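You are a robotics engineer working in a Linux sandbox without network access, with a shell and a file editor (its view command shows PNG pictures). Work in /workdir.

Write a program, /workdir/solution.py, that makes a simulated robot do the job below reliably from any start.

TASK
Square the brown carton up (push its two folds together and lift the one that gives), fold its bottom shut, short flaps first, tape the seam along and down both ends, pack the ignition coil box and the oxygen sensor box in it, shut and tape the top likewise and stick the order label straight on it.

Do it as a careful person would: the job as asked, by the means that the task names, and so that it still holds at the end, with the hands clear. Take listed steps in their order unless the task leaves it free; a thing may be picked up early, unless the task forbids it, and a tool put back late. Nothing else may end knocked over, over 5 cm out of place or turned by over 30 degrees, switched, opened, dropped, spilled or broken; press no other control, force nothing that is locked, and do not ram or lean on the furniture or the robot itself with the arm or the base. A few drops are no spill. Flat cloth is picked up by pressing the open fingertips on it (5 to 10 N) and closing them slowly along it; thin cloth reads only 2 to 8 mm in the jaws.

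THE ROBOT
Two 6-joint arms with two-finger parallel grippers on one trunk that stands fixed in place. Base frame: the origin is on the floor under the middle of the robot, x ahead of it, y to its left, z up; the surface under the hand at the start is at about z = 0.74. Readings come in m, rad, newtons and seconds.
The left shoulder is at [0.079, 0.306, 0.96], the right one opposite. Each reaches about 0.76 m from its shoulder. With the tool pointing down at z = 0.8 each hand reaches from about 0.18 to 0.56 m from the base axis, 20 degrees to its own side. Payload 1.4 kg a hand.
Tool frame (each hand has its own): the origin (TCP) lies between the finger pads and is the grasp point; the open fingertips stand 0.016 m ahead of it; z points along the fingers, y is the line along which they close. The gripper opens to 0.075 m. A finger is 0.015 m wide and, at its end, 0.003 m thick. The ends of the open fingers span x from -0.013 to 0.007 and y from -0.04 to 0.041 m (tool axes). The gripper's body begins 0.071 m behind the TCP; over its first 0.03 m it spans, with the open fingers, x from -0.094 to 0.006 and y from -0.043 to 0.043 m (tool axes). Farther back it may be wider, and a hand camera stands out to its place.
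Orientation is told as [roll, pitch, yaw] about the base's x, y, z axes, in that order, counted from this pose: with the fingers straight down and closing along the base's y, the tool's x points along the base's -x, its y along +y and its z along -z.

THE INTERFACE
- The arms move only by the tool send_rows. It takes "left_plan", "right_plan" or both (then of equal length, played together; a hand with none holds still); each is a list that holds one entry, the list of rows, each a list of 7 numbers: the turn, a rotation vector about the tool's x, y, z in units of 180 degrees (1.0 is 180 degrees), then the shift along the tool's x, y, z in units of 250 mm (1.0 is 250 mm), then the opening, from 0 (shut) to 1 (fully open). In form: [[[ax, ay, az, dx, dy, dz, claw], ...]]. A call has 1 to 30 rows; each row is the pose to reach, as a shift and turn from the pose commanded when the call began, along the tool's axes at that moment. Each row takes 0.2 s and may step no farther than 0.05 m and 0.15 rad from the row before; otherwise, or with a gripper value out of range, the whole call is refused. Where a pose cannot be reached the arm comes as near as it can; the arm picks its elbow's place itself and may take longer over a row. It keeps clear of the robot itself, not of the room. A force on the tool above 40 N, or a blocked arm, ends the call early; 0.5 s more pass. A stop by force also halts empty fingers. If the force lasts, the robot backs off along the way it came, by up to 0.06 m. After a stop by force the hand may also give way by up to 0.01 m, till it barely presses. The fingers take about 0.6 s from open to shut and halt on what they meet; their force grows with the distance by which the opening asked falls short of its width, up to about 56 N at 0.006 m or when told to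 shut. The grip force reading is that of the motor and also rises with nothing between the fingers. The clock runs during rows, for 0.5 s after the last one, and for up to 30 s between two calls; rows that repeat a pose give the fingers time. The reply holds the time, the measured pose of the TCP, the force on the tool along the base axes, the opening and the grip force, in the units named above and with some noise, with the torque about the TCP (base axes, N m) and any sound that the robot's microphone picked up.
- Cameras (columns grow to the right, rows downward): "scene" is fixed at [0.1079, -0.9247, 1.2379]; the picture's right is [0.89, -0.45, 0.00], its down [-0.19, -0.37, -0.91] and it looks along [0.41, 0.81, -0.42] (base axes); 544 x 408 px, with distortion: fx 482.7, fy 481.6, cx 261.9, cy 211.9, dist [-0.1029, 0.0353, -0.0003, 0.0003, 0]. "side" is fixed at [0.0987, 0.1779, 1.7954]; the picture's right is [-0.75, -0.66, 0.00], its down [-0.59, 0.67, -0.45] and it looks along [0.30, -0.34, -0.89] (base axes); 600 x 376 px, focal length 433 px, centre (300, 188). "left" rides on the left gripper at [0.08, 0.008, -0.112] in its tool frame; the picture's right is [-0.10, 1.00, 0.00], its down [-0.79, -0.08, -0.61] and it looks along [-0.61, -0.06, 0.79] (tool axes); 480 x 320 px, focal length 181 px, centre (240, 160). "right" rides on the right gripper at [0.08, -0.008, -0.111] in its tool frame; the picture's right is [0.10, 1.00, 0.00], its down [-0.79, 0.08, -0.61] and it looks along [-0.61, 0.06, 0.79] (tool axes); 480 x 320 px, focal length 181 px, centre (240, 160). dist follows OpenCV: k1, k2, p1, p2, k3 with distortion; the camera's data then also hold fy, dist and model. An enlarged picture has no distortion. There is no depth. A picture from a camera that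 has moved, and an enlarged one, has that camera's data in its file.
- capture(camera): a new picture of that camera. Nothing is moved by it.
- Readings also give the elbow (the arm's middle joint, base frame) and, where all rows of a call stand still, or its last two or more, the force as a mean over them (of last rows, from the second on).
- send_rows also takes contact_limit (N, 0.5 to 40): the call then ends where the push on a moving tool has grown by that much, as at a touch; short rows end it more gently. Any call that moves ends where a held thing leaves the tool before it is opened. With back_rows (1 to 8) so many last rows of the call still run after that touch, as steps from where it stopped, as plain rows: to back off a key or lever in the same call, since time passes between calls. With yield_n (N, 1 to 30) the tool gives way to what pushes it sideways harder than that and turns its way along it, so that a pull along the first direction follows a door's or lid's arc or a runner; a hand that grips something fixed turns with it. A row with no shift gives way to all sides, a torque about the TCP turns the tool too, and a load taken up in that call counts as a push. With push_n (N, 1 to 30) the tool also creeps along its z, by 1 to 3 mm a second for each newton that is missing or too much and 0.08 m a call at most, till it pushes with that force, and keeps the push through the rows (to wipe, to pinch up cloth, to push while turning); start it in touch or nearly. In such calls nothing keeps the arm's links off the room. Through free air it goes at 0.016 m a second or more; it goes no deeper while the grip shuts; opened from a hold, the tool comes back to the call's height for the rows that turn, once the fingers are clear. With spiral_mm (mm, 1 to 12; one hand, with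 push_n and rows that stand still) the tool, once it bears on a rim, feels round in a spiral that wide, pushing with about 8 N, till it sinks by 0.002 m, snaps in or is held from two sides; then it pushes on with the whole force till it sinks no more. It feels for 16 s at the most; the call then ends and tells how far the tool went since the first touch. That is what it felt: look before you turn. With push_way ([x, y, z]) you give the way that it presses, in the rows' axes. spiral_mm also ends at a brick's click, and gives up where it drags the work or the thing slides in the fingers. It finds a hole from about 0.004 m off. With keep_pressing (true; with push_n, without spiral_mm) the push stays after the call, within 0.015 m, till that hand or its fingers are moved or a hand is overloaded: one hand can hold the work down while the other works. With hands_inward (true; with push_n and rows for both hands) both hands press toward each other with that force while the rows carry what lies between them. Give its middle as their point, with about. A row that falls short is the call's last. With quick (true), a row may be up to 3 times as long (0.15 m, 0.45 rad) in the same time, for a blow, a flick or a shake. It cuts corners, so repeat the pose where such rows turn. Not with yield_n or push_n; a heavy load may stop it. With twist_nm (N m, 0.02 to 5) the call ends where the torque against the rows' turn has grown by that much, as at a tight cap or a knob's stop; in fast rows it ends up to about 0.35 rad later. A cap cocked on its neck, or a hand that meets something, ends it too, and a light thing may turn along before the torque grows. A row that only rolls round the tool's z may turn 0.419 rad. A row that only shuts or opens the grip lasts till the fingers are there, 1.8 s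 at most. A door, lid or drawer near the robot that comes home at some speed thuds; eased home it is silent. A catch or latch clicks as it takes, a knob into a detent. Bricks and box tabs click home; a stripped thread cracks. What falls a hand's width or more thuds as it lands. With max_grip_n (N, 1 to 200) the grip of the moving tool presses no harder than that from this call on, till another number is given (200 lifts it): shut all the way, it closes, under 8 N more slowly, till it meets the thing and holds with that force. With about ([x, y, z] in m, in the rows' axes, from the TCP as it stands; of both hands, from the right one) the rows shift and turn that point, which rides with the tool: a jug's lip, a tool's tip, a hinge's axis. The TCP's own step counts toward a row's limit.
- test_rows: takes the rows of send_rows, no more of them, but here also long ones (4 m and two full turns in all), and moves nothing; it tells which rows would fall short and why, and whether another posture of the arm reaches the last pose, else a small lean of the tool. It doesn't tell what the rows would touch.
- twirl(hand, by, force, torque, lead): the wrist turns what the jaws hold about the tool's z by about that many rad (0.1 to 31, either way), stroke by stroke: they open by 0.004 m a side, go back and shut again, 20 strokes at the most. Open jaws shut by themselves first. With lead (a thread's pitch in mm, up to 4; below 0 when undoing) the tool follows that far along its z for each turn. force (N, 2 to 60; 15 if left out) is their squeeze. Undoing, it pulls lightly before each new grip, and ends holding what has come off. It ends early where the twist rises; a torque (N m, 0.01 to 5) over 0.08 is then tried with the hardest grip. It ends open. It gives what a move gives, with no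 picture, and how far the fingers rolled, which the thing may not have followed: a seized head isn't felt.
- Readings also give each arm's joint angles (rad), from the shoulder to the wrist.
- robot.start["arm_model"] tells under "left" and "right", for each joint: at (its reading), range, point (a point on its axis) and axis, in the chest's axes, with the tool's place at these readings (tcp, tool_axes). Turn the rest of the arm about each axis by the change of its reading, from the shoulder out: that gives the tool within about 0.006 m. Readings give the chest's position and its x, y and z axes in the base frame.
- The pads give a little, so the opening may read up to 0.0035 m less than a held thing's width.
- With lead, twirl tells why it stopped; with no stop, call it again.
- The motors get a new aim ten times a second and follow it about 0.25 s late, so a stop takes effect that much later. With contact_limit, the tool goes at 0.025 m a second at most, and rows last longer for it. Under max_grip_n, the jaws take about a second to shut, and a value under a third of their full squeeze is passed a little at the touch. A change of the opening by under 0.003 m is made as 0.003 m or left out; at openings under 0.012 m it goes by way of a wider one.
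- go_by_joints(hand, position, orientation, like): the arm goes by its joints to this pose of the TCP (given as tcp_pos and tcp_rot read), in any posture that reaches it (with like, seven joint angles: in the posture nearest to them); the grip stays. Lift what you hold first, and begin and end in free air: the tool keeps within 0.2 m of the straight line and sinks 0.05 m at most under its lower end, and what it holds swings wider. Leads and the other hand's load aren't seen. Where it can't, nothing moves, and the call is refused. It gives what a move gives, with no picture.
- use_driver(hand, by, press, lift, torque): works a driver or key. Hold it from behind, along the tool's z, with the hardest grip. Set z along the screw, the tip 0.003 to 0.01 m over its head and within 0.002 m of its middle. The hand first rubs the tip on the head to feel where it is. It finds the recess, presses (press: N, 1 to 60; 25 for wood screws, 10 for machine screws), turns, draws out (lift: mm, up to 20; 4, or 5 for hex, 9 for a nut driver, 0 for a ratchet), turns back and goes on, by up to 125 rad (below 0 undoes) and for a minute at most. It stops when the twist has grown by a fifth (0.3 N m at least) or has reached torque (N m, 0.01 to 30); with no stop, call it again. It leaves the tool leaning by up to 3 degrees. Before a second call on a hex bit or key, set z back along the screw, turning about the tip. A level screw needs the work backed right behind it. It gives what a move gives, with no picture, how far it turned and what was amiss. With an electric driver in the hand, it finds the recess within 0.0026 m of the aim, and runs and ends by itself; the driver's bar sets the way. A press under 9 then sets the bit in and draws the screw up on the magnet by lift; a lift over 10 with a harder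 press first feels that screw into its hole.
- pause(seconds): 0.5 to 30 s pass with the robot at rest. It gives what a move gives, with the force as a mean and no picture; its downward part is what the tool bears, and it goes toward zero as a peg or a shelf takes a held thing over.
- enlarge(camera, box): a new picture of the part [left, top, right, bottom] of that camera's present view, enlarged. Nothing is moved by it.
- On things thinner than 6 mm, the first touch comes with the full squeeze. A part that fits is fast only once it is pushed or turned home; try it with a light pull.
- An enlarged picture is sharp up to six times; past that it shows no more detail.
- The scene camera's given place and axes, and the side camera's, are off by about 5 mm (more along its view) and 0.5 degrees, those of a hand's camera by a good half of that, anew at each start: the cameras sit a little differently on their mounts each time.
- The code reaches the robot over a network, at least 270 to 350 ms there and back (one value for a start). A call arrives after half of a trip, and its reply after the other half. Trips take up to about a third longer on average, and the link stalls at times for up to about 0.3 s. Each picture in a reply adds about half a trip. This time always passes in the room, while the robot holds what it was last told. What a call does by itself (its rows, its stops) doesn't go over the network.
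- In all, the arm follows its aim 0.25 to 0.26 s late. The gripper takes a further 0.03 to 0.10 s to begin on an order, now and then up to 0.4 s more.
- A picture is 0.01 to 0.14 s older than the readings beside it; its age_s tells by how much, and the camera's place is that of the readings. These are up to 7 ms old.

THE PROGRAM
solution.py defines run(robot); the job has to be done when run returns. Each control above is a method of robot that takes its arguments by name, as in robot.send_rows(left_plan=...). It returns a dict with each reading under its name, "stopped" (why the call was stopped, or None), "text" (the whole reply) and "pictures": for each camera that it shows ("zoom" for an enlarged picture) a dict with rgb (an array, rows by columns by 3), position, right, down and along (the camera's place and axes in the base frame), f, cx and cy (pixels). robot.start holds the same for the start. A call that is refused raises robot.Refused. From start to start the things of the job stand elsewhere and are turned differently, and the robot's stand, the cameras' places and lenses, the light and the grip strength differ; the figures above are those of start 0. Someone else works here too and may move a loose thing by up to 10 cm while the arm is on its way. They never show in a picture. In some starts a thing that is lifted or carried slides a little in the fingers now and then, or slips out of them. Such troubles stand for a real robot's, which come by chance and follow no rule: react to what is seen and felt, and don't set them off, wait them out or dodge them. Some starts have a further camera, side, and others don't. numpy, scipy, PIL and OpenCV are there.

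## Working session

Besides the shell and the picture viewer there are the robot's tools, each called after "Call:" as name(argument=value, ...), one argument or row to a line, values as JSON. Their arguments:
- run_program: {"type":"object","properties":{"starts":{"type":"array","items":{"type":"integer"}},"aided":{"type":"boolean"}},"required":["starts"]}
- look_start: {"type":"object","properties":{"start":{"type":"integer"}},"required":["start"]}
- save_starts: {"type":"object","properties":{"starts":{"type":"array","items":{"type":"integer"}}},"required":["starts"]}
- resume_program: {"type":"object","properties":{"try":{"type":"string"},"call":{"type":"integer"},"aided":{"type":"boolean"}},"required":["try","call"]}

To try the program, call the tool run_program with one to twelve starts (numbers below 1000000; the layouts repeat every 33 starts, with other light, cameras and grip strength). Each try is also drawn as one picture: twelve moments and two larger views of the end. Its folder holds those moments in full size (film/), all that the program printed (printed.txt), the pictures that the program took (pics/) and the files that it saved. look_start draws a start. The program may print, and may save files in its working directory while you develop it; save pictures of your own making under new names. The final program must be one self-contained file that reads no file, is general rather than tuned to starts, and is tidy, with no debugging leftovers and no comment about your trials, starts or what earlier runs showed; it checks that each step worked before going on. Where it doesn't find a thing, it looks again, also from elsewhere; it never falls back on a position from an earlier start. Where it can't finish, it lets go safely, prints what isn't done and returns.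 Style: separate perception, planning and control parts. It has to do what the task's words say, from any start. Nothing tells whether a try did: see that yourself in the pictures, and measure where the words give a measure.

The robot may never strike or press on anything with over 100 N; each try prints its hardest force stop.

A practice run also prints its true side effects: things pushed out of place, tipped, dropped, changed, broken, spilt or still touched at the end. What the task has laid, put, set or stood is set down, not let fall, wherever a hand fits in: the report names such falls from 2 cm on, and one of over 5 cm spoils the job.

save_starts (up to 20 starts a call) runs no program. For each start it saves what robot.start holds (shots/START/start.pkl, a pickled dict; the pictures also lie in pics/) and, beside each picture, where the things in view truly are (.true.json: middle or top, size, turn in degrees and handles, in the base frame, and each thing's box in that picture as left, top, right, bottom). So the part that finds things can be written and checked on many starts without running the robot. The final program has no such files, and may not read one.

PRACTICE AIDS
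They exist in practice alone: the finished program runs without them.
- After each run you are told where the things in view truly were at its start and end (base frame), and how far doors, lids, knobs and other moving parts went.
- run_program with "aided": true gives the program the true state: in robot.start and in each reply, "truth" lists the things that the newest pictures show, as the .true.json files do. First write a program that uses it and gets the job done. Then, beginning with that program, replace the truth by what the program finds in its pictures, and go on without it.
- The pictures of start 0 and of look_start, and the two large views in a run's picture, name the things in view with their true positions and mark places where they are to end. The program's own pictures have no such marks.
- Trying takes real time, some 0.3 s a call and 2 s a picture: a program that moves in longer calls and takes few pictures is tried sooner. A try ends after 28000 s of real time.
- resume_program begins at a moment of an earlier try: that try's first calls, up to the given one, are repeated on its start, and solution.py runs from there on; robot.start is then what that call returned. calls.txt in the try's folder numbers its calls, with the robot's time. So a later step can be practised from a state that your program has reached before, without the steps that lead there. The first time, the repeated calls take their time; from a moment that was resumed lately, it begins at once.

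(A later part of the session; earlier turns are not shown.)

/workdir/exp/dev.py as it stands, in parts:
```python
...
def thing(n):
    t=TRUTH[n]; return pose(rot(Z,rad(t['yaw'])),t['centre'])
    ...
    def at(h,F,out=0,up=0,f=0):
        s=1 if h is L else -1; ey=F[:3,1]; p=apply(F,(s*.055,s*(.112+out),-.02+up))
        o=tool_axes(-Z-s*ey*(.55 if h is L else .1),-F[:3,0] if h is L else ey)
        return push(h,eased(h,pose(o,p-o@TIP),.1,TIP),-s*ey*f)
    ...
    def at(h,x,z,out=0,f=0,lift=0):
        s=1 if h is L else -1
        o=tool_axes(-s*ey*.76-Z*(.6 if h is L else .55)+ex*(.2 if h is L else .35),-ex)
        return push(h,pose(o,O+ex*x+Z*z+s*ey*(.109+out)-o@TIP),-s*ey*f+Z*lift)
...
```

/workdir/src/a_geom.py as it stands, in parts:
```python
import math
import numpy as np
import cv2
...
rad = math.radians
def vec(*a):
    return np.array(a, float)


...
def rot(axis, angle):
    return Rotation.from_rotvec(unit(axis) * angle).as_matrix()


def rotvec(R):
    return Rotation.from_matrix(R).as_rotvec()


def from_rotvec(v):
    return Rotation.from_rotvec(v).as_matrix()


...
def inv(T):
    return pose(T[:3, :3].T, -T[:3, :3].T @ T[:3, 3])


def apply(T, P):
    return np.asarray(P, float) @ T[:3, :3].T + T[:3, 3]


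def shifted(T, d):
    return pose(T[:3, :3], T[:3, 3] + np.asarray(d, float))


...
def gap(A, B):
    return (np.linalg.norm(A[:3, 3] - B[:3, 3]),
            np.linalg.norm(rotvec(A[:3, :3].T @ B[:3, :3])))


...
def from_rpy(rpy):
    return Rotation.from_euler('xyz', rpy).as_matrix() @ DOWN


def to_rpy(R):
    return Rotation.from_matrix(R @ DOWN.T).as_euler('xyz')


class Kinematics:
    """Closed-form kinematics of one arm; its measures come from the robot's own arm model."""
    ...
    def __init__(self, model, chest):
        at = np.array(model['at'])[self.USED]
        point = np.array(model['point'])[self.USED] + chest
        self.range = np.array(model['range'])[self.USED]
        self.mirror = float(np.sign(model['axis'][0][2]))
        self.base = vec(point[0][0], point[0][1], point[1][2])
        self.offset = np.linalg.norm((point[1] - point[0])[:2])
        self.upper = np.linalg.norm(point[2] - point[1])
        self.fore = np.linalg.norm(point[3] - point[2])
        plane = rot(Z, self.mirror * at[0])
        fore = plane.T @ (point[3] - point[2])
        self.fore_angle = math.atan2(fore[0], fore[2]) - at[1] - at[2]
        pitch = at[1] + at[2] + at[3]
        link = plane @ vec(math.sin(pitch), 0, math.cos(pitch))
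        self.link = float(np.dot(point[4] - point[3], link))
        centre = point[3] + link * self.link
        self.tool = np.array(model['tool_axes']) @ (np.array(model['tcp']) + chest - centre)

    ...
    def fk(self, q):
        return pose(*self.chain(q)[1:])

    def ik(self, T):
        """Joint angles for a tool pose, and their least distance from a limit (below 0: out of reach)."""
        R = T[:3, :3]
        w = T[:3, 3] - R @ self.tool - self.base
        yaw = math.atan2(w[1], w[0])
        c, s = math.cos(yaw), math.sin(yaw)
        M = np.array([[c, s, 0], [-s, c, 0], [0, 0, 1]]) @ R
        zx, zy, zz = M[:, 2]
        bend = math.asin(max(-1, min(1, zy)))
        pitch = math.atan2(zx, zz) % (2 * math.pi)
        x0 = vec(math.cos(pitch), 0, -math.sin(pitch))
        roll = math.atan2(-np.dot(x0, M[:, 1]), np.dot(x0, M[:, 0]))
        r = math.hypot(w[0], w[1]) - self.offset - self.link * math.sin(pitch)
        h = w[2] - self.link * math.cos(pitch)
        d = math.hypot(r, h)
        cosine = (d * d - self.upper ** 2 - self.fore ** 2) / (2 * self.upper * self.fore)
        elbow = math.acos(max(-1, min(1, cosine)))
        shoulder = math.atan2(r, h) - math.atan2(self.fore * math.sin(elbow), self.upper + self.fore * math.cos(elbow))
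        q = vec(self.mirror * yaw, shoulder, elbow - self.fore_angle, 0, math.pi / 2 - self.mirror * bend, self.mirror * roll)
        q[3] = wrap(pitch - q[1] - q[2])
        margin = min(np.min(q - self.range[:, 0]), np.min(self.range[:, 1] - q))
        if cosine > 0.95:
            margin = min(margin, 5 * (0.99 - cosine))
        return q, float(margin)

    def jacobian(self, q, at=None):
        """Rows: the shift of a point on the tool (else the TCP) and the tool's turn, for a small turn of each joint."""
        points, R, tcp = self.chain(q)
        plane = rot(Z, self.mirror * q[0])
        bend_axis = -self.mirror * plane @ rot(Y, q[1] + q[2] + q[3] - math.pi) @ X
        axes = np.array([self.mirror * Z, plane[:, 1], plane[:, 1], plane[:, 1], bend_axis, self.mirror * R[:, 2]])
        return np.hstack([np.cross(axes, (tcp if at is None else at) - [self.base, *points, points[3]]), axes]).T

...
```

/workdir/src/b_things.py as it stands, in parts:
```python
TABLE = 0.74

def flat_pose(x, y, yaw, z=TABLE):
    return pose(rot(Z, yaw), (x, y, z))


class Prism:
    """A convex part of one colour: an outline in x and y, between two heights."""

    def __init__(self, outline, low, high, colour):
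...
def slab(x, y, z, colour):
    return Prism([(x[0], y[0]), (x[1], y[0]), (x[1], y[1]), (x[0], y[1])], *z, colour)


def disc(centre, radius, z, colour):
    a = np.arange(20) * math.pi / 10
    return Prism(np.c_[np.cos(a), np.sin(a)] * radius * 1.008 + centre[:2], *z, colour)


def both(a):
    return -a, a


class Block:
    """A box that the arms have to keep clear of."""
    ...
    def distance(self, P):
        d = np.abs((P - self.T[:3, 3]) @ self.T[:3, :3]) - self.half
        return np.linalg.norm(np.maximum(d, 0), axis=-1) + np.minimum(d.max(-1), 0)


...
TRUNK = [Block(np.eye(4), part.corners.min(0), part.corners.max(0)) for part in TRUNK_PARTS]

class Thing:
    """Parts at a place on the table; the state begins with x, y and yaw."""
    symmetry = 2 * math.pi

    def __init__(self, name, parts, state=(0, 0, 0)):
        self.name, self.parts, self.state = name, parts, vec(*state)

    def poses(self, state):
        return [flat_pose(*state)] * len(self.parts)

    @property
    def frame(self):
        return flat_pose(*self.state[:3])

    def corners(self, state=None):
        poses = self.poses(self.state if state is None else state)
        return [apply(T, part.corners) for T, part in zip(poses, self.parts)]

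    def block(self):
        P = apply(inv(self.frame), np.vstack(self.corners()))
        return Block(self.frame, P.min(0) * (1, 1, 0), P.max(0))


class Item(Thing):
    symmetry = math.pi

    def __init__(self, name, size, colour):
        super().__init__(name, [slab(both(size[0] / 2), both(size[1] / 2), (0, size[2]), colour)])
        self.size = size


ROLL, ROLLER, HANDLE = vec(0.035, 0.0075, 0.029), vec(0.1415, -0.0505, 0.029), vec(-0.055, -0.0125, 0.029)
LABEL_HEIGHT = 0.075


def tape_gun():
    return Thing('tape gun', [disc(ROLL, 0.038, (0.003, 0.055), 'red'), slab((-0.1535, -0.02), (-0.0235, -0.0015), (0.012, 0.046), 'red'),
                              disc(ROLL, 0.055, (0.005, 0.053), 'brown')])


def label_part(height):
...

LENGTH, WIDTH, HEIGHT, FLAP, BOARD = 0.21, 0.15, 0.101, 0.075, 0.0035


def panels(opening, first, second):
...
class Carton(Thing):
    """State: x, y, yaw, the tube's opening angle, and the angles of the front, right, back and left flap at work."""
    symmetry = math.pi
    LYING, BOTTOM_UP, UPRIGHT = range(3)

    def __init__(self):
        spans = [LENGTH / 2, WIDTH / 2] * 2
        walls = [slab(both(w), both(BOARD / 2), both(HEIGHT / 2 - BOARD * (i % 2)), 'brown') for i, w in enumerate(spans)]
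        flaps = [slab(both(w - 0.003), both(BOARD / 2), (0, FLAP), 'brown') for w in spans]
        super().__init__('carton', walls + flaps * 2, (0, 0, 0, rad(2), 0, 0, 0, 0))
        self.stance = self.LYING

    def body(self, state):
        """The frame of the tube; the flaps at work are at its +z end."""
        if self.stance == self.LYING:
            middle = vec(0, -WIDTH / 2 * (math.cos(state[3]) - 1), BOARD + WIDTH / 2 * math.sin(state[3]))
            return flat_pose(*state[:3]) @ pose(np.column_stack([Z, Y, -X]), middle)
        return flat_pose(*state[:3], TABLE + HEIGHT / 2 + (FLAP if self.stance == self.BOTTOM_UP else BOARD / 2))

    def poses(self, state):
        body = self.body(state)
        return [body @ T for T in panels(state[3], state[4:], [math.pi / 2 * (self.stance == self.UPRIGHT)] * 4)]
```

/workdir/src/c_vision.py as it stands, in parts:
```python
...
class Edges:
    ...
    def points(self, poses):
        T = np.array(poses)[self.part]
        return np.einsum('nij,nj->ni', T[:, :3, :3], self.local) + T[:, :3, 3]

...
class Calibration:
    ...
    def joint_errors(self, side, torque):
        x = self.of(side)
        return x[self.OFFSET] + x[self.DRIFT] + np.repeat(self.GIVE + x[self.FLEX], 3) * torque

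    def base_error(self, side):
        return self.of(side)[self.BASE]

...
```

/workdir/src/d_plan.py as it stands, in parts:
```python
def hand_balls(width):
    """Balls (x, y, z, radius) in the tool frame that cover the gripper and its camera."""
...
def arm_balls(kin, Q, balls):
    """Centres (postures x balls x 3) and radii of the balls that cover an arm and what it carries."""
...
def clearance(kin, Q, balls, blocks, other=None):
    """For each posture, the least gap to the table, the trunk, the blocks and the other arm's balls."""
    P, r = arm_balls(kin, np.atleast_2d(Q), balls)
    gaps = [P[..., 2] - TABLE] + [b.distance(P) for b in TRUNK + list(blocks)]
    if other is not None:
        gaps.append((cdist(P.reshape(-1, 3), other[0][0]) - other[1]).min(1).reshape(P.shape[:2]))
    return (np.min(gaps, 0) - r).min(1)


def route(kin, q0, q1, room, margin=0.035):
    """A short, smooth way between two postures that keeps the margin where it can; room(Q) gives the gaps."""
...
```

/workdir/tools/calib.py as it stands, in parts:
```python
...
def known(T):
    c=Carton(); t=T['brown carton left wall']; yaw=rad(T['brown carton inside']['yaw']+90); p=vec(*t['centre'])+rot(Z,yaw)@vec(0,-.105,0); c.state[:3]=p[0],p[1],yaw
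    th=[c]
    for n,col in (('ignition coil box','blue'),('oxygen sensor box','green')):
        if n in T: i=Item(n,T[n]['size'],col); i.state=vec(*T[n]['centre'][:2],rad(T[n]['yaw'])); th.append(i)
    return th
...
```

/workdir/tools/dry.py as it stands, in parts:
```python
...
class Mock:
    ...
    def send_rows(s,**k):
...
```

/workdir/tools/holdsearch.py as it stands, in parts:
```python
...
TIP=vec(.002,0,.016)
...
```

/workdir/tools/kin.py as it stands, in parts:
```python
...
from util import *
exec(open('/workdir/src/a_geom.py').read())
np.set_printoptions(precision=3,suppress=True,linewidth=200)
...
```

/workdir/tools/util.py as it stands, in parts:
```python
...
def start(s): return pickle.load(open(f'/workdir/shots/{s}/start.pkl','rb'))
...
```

```bash
cd /workdir && python3 - <<'E'
s=open('src/b_things.py').read()
a=s.index('class Thing:'); b=s.index('LENGTH, WIDTH')
s=s[:a]+'''class Thing:
    """Parts at a place on the table; the state begins with x, y and yaw."""
    yaws = range(-75, 76, 15)

    def __init__(self, name, parts, state=(0, 0, 0)):
        self.name, self.parts, self.state = name, parts, vec(*state)

    def poses(self, state):
        return [flat_pose(*state)] * len(self.parts)

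    def spread(self, shift, turn):
        return [shift, shift, turn]

    @property
    def frame(self):
        return flat_pose(*self.state[:3])

    def put(self, T):
        self.state = np.r_[T[:2, 3], yaw_of(T), self.state[3:]]

    def corners(self):
        return [apply(T, part.corners) for T, part in zip(self.poses(self.state), self.parts)]

    def block(self):
        P = apply(inv(self.frame), np.vstack(self.corners()))
        return Block(self.frame, P.min(0) * (1, 1, 0), P.max(0))


class Item(Thing):
    yaws = range(-90, 90, 15)

    def __init__(self, name, size, colour, weight):
        super().__init__(name, [slab(both(size[0] / 2), both(size[1] / 2), (0, size[2]), colour)])
        self.size, self.width, self.weight, self.squeeze = size, size[1], weight, 25
        self.middle, self.handle = vec(0, 0, size[2] / 2), vec(0, 0, size[2] - 0.01)
        self.balls = np.array([(x, 0, size[2] / 2, 0.62 * size[1]) for x in np.linspace(*both(size[0] / 2 - 0.018), 5)])


class Gun(Thing):
    """The tape gun, lying on its side with the nose along x."""
    ROLL, ROLLER = vec(0.035, 0.0075, 0.029), vec(0.1415, -0.0505, 0.029)
    width, weight, squeeze = 0.022, 4.7, 200
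    middle, handle = vec(0.02, 0, 0.029), vec(-0.055, -0.0125, 0.029)
    balls = np.array([(*ROLL, 0.06), (0.1, -0.02, 0.029, 0.04), (0.138, -0.045, 0.029, 0.033)]
                     + [(x, -0.0125, 0.029, 0.023) for x in (-0.06, -0.1, -0.14)])

    def __init__(self):
        super().__init__('tape gun', [disc(self.ROLL, 0.038, (0.003, 0.055), 'red'), disc(self.ROLL, 0.055, (0.005, 0.053), 'brown'),
                                      slab((-0.1535, -0.02), (-0.0235, -0.0015), (0.012, 0.046), 'red')])


class Feeder(Thing):
    """The label, whose near end juts out, and the feeder on which it lies."""
    HEIGHT = 0.075

    def __init__(self):
        super().__init__('order label', [label_part(self.HEIGHT), slab((-0.018, 0.092), both(0.06), (0, self.HEIGHT - 0.001), 'dark')])


def label_part(height):
    return slab(both(0.05), both(0.032), (height, height + 0.0004), 'white')


class Leaflet(Thing):
    """A sheet that leans back from the middle of its lower edge."""
    LEAN = pose(rot(Y, rad(30)), 0)
    yaws = range(-30, 31, 10)

    def __init__(self):
        super().__init__('leaflet', [slab((0, 0.001), both(0.21), (0, 0.305), 'white')])

    def poses(self, state):
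        return [flat_pose(*state) @ self.LEAN]

    def block(self):
        return Block(self.frame @ self.LEAN, (0, -0.21, 0), (0.1, 0.21, 0.305))


class Lifted(Thing):
    """A thing near a pose in space; the state is its shift and turn from there, about one of its points."""

    def __init__(self, thing, T, about):
        super().__init__(thing.name, thing.parts, [0] * 6)
        self.T, self.about = T, pose(np.eye(3), about)

    def poses(self, state):
        return [self.T @ self.about @ pose(from_rotvec(state[3:]), state[:3]) @ inv(self.about)] * len(self.parts)


'''+s[b:]
s=s.replace('''    symmetry = math.pi
    LYING, BOTTOM_UP, UPRIGHT = range(3)
''','''    LYING, BOTTOM_UP, UPRIGHT = range(3)
    yaws = range(-75, 91, 15)
''')
s=s.replace('''def flat_pose(x, y, yaw, z=TABLE):
    return pose(rot(Z, yaw), (x, y, z))
''','''def flat_pose(x, y, yaw, z=TABLE):
    return pose(rot(Z, yaw), (x, y, z))


def yaw_of(T):
    return math.atan2(T[1, 0], T[0, 0])
''')
s=s.replace("LENGTH, WIDTH, HEIGHT, FLAP, BOARD = 0.21, 0.15, 0.101, 0.075, 0.0035\n","LENGTH, WIDTH, HEIGHT, FLAP, BOARD = 0.21, 0.15, 0.101, 0.075, 0.0035\nFRONT, RIGHT, BACK, LEFT = range(4)\n")
s=s.rstrip()+'''

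    def spread(self, shift, turn, opening=0.0, flaps=(0, 0, 0, 0)):
        return [shift, shift, turn, opening, *flaps]

    @property
    def opening(self):
        return math.degrees(self.state[3])

    @property
    def flaps(self):
        return np.degrees(self.state[4:])

    @property
    def top(self):
        return self.body(self.state) @ pose(np.eye(3), Z * HEIGHT / 2)

    def crease(self, side):
        """The frame at the middle of a flap's crease, with x pointing into the tube."""
        return self.poses(self.state)[side] @ pose(rot(Z, -math.pi / 2), Z * (HEIGHT / 2 - BOARD * (side % 2)))
'''
open('src/b_things.py','w').write(s)

s=open('src/d_plan.py').read()
s=s.replace('''    """For each posture, the least gap to the table, the trunk, the blocks and the other arm's balls."""
    P, r = arm_balls(kin, np.atleast_2d(Q), balls)
    gaps = [P[..., 2] - TABLE] + [b.distance(P) for b in TRUNK + list(blocks)]
''','''    """For each posture, the least gap to the table, the trunk, the upper arm, the blocks and the other arm's balls."""
    P, r = arm_balls(kin, np.atleast_2d(Q), balls)
    gaps = [P[..., 2] - TABLE] + [b.distance(P) for b in TRUNK + list(blocks)]
    for s in (0.25, 0.5, 0.75, 1):
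        upper = P[:, :1] * (1 - s) + kin.base * s
        gaps.append(np.linalg.norm(P - upper, axis=2) - 0.045 + (np.arange(len(r)) < 6))
''')
open('src/d_plan.py','w').write('\n\n'+s.strip()+'\n')
E
cat > src/e_control.py <<'E'


class Hand:
    """One arm: its readings, its last order, and the order that an aim calls for."""
    STIFFNESS = vec(80, 80, 80, 10, 10, 10)
    FRICTION = np.radians((0.16, 0.48, 0.4, 0.34, 0.32, 0.2))

    def __init__(self, side, start, calibration):
        self.side, self.calibration = side, calibration
        self.kin = Kinematics(start['arm_model'][side], vec(*start['chest position']))
        self.load = self.grasp = None
        self.trim, self.lag = np.zeros(6), np.zeros(6)
        self.read(start)
        self.ordered = self.wanted = self.q
        self.aim = Aim(self.pose, width=self.width)

    def read(self, reply):
        self.q = self.kin.ik(pose(from_rpy(reply[self.side + '_tcp_rot']), reply[self.side + '_tcp_pos']))[0]
        self.width = reply[self.side + '_gripper_width']

    @property
    def torque(self):
        """What bends the joints: the arm's weight, and whatever holds the motors back from their order."""
        return self.kin.weight(self.q) - self.STIFFNESS * (self.ordered - self.trim - self.lag - self.q)

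    @property
    def pose(self):
        true = self.q + self.calibration.joint_errors(self.side, self.torque)
        return shifted(self.kin.fk(true), self.calibration.base_error(self.side))

    def point(self, at=TIP):
        return apply(self.pose, at)

    def balls(self):
        balls = hand_balls(max(self.width, self.aim.width))
        return np.vstack([balls, moved_balls(inv(self.grasp), self.load.balls)]) if self.load else balls

    def posture(self, aim):
        """The readings that go with an aim, the order that brings them about, and its distance from the limits."""
        q, margin = self.kin.ik(shifted(aim.T, -self.calibration.base_error(self.side)))
        wrench = aim.wrench
        if self.load:
            wrench = wrench + Aim(aim.T, Z * self.load.weight * aim.bears, apply(inv(self.grasp), self.load.middle)).wrench
        effort = wrench @ self.kin.jacobian(q)
        reading = q - self.calibration.joint_errors(self.side, self.kin.weight(q) - effort)
        order = reading + effort / self.STIFFNESS + self.trim
        return reading, order, min(self.kin.margin(order), margin + 0.1)

    def margin(self, aims):
        return min(self.posture(aim)[2] for aim in aims)


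class Rig:
    """Turns aims into rows."""

    def __init__(self, robot, calibration):
        self.robot = robot
        self.hands = self.left, self.right = [Hand(side, robot.start, calibration) for side in ('left', 'right')]

    def read(self, reply):
        for hand in self.hands:
            hand.read(reply)
        return reply

    def pause(self, seconds):
        self.read(self.robot.pause(seconds=seconds))

    def relax(self, hand):
        """Orders the arm to where it is, so that its order is known."""
        T = hand.kin.fk(hand.q)
        hand.ordered = hand.wanted = hand.q
        hand.lag = np.zeros(6)
        hand.aim = Aim(hand.pose, width=hand.aim.width, bears=0)
        with contextlib.suppress(self.robot.Refused):
            self.read(self.robot.go_by_joints(hand=hand.side, position=T[:3, 3].tolist(), orientation=to_rpy(T[:3, :3]).tolist(),
                                              like=np.insert(hand.q, 2, 0).tolist()))

    def send(self, orders, **options):
        """orders: for each hand, up to 30 rows of six joint angles and the opening."""
        plans = {}
        for hand, rows in orders.items():
            steps = [inv(hand.kin.fk(hand.ordered)) @ hand.kin.fk(row[:6]) for row in rows]
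            plans[hand.side + '_plan'] = [[np.r_[rotvec(D[:3, :3]) / math.pi, D[:3, 3] / 0.25, np.clip(row[6] / OPEN, 0, 1)].tolist()
                                           for D, row in zip(steps, rows)]]
        reply = self.read(self.robot.send_rows(**plans, **options))
        for hand, rows in orders.items():
            hand.ordered, hand.aim.width = rows[-1, :6], rows[-1, 6]
        if reply['stopped'] or 'approached as far as' in reply['text']:
            for hand in orders:
                self.relax(hand)
            raise Setback(reply['stopped'] or 'an arm fell short of its aim')

    def play(self, plans, **options):
        """plans: for each hand, equally many aims; rows are put in between where the steps are too long."""
        orders, sizes = {}, []
        for hand, aims in plans.items():
            rows = [np.r_[hand.ordered, hand.aim.width]]
            for aim in aims:
                wanted, order, margin = hand.posture(aim)
                if margin < -0.2:
                    raise Setback('a pose is out of the %s hand\'s reach' % hand.side)
                hand.lag, hand.wanted = np.clip(hand.lag + 2 * (wanted - hand.wanted), -hand.FRICTION, hand.FRICTION), wanted
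                rows.append(np.r_[np.clip(order + hand.lag, *(hand.kin.range + (0.01, -0.01)).T), aim.width])
            poses = [hand.kin.fk(row[:6]) for row in rows]
            sizes.append([max(np.divide(gap(A, B), (0.047, 0.14))) for A, B in zip(poses, poses[1:])])
            orders[hand] = np.array(rows)
        ticks = np.r_[0, np.cumsum(np.floor(np.max(sizes, 0)) + 1)]
        for part in np.array_split(np.arange(ticks[-1]) + 1, math.ceil(ticks[-1] / 30)):
            self.send({hand: np.column_stack([np.interp(part, ticks, c) for c in rows.T]) for hand, rows in orders.items()}, **options)
        for hand, aims in plans.items():
            hand.aim = aims[-1]

    def move(self, goals, step=0.008, rest=0, **options):
        """goals: for each hand, equally many aims that the hands pass together, at about step metres a row."""
        plans = {hand: [hand.aim] for hand in goals}
        for aims in zip(*goals.values()):
            count = 1
            for hand, aim in zip(goals, aims):
                last = plans[hand][-1]
                shift, turn = gap(*(hand.kin.fk(hand.posture(a)[1]) for a in (last, aim)))
                count = max(count, round(shift / step), round(turn / (0.05 + 2.5 * step)))
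            for hand, aim in zip(goals, aims):
                plans[hand] += [plans[hand][-1].towards(aim, (k + 1) / count) for k in range(count)]
        self.play({hand: plan[1:] + plan[-1:] * rest for hand, plan in plans.items()}, **options)

    def grip(self, hand, width, squeeze=200):
        aim = hand.aim.towards(hand.aim, 1)
        aim.width = width
        self.play({hand: [aim] * (4 if squeeze == 200 else 8)}, max_grip_n=squeeze)

    def travel(self, hand, goal, blocks):
        """Goes round the blocks and the other arm to a goal in free air, and notes there how the arm sags."""
        if goal.width is not None and not hand.load:
            hand.aim.width = goal.width
        other = self.left if hand is self.right else self.right
        kin, balls, still = hand.kin, hand.balls(), arm_balls(other.kin, other.kin.ik(other.pose)[0][None], other.balls())
        way = route(kin, kin.ik(hand.aim.T)[0], kin.ik(goal.T)[0], lambda Q: clearance(kin, Q, balls, blocks, still))
        aims = [Aim(kin.fk(q), width=hand.aim.width) for q in paced(kin, way)]
        self.play({hand: aims + [aims[-1].towards(goal, 1)] * 2})
        hand.trim = np.clip(hand.trim + hand.wanted - hand.q, -0.05, 0.05)
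E
python3 - <<'E'
s=open('/workdir/src/a_geom.py').read()
s=s.replace("import math\n","import contextlib\nimport itertools\nimport math\n\n",1)
s=s.replace('''        margin = min(np.min(q - self.range[:, 0]), np.min(self.range[:, 1] - q))
        if cosine > 0.95:
            margin = min(margin, 5 * (0.99 - cosine))
        return q, float(margin)
''','''        return q, self.margin(q) - max(0, cosine - 1)

    def margin(self, q):
        return min(np.min(q - self.range[:, 0]), np.min(self.range[:, 1] - q))
''')
s=s.replace('''        pitch = at[1] + at[2] + at[3]
''','''        self.range[2, 0] = 0.2 - self.fore_angle
        pitch = at[1] + at[2] + at[3]
''')
open('/workdir/src/a_geom.py','w').write(s)
E
cat tools/holdsearch.py | head -40; cat tools/plan_view.py
```

```text
import sys; sys.path.insert(0,'/workdir/tools')
from kin import *
exec(open('/workdir/src/b_plan.py').read())
TIP=vec(.002,0,.016)
GB=np.array([(.035,.0075,0,.062),(.1,-.02,0,.04),(.138,-.045,0,.033),(-.06,-.0125,0,.022),(-.1,-.0125,0,.022),(-.135,-.0125,0,.022)])
def gunpose(c,phi,s,z,lam):
    w=vec(math.cos(phi),math.sin(phi),0); u=np.cross(Z,w)
    gx=-Z*math.cos(lam)-u*math.sin(lam); R=np.column_stack([gx,np.cross(-w,gx),-w])
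    return pose(R,vec(*c,z)+u*s-R@vec(.1415,-.0505,0))
def grasp(t,x=-.055): return pose(tool_axes((math.sin(rad(t)),0,-math.cos(rad(t))),X),(x,-.0125,0))
def holds(c,phi,top):
    w=vec(math.cos(phi),math.sin(phi),0); u=np.cross(Z,w); out=[]
    for a in (-.055,.055):
      for s in (-.05,0,.05):
        p=vec(*c,top)+w*a+u*s; d=unit((p-K['left'].base)*(1,1,0)); n=np.cross(Z,d)
        for tilt in (15,30,42,55,65):
          for side in (0,-25,-45):
            z=unit(-Z+d*math.tan(rad(tilt))+n*math.tan(rad(side)))
            for roll in (-90,-45,0,45,90):
                o=tool_axes(z,-d)@rot(Z,rad(roll)); T=pose(o,p-o@TIP); q,m=K['left'].ik(T)
                if m>.08: out.append((q,(a,s,tilt,side,roll)))
    return out
if __name__=='__main__':
  for t in (0,15,30):
   g=grasp(t); balls=np.vstack([hand_balls(.022),np.c_[apply(inv(g),GB[:,:3]),GB[:,3]]])
   for c in ((.40,-.15),(.40,-.05),(.44,-.15),(.44,-.05),(.44,.03),(.48,-.1),(.48,0)):
    row=[]
    for phi in (0,20,35,50,65,80):
      worst=[]
      for top in (.919,.848):
        best=(-9,)
        Q=[K['right'].ik(gunpose(c,rad(phi),s,top+dz,rad(l))@g) for s,dz,l in ((-.125,-.05,-3),(-.125,.02,0),(0,.012,20))]
        if min(m for q,m in Q)<.03: worst.append((-8,)); continue
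        H=holds(c,rad(phi),top)
        for lam in (50,60,72,85):
            Q=[K['right'].ik(gunpose(c,rad(phi),s,top+dz,rad(lam))@g) for s,dz in ((.13,.02),(.13,-.05))]
            if min(m for q,m in Q)<.03 or not H: continue
            Qr=np.array([q for q,m in Q])
            if clearance(K['right'],Qr,balls,[]).min()<.01: continue
            P,r=arm_balls(K['right'],Qr,balls)
import sys; sys.path.insert(0,'/workdir/tools')
from util import *
def face(p,O,a,b,ra,rb,res=.0005,grid=.02):
    A=np.arange(*ra,res); B=np.arange(*rb,res)
    P=O+A[None,:,None]*a+B[:,None,None]*b
    u=proj(p,P).astype(np.float32)
    im=cv2.remap(p['rgb'][:,:,::-1],u[...,0],u[...,1],cv2.INTER_LINEAR).copy()
    for x in np.arange(np.ceil(ra[0]/grid),ra[1]/grid):
        i=int((x*grid-ra[0])/res); cv2.line(im,(i,0),(i,8),(255,255,255),1); cv2.putText(im,'%d'%round(x*grid*1000),(i-10,20),0,.3,(255,255,255))
    for x in np.arange(np.ceil(rb[0]/grid),rb[1]/grid):
        i=int((x*grid-rb[0])/res); cv2.line(im,(0,i),(8,i),(255,255,255),1); cv2.putText(im,'%d'%round(x*grid*1000),(10,i+3),0,.3,(255,255,255))
    return im
```

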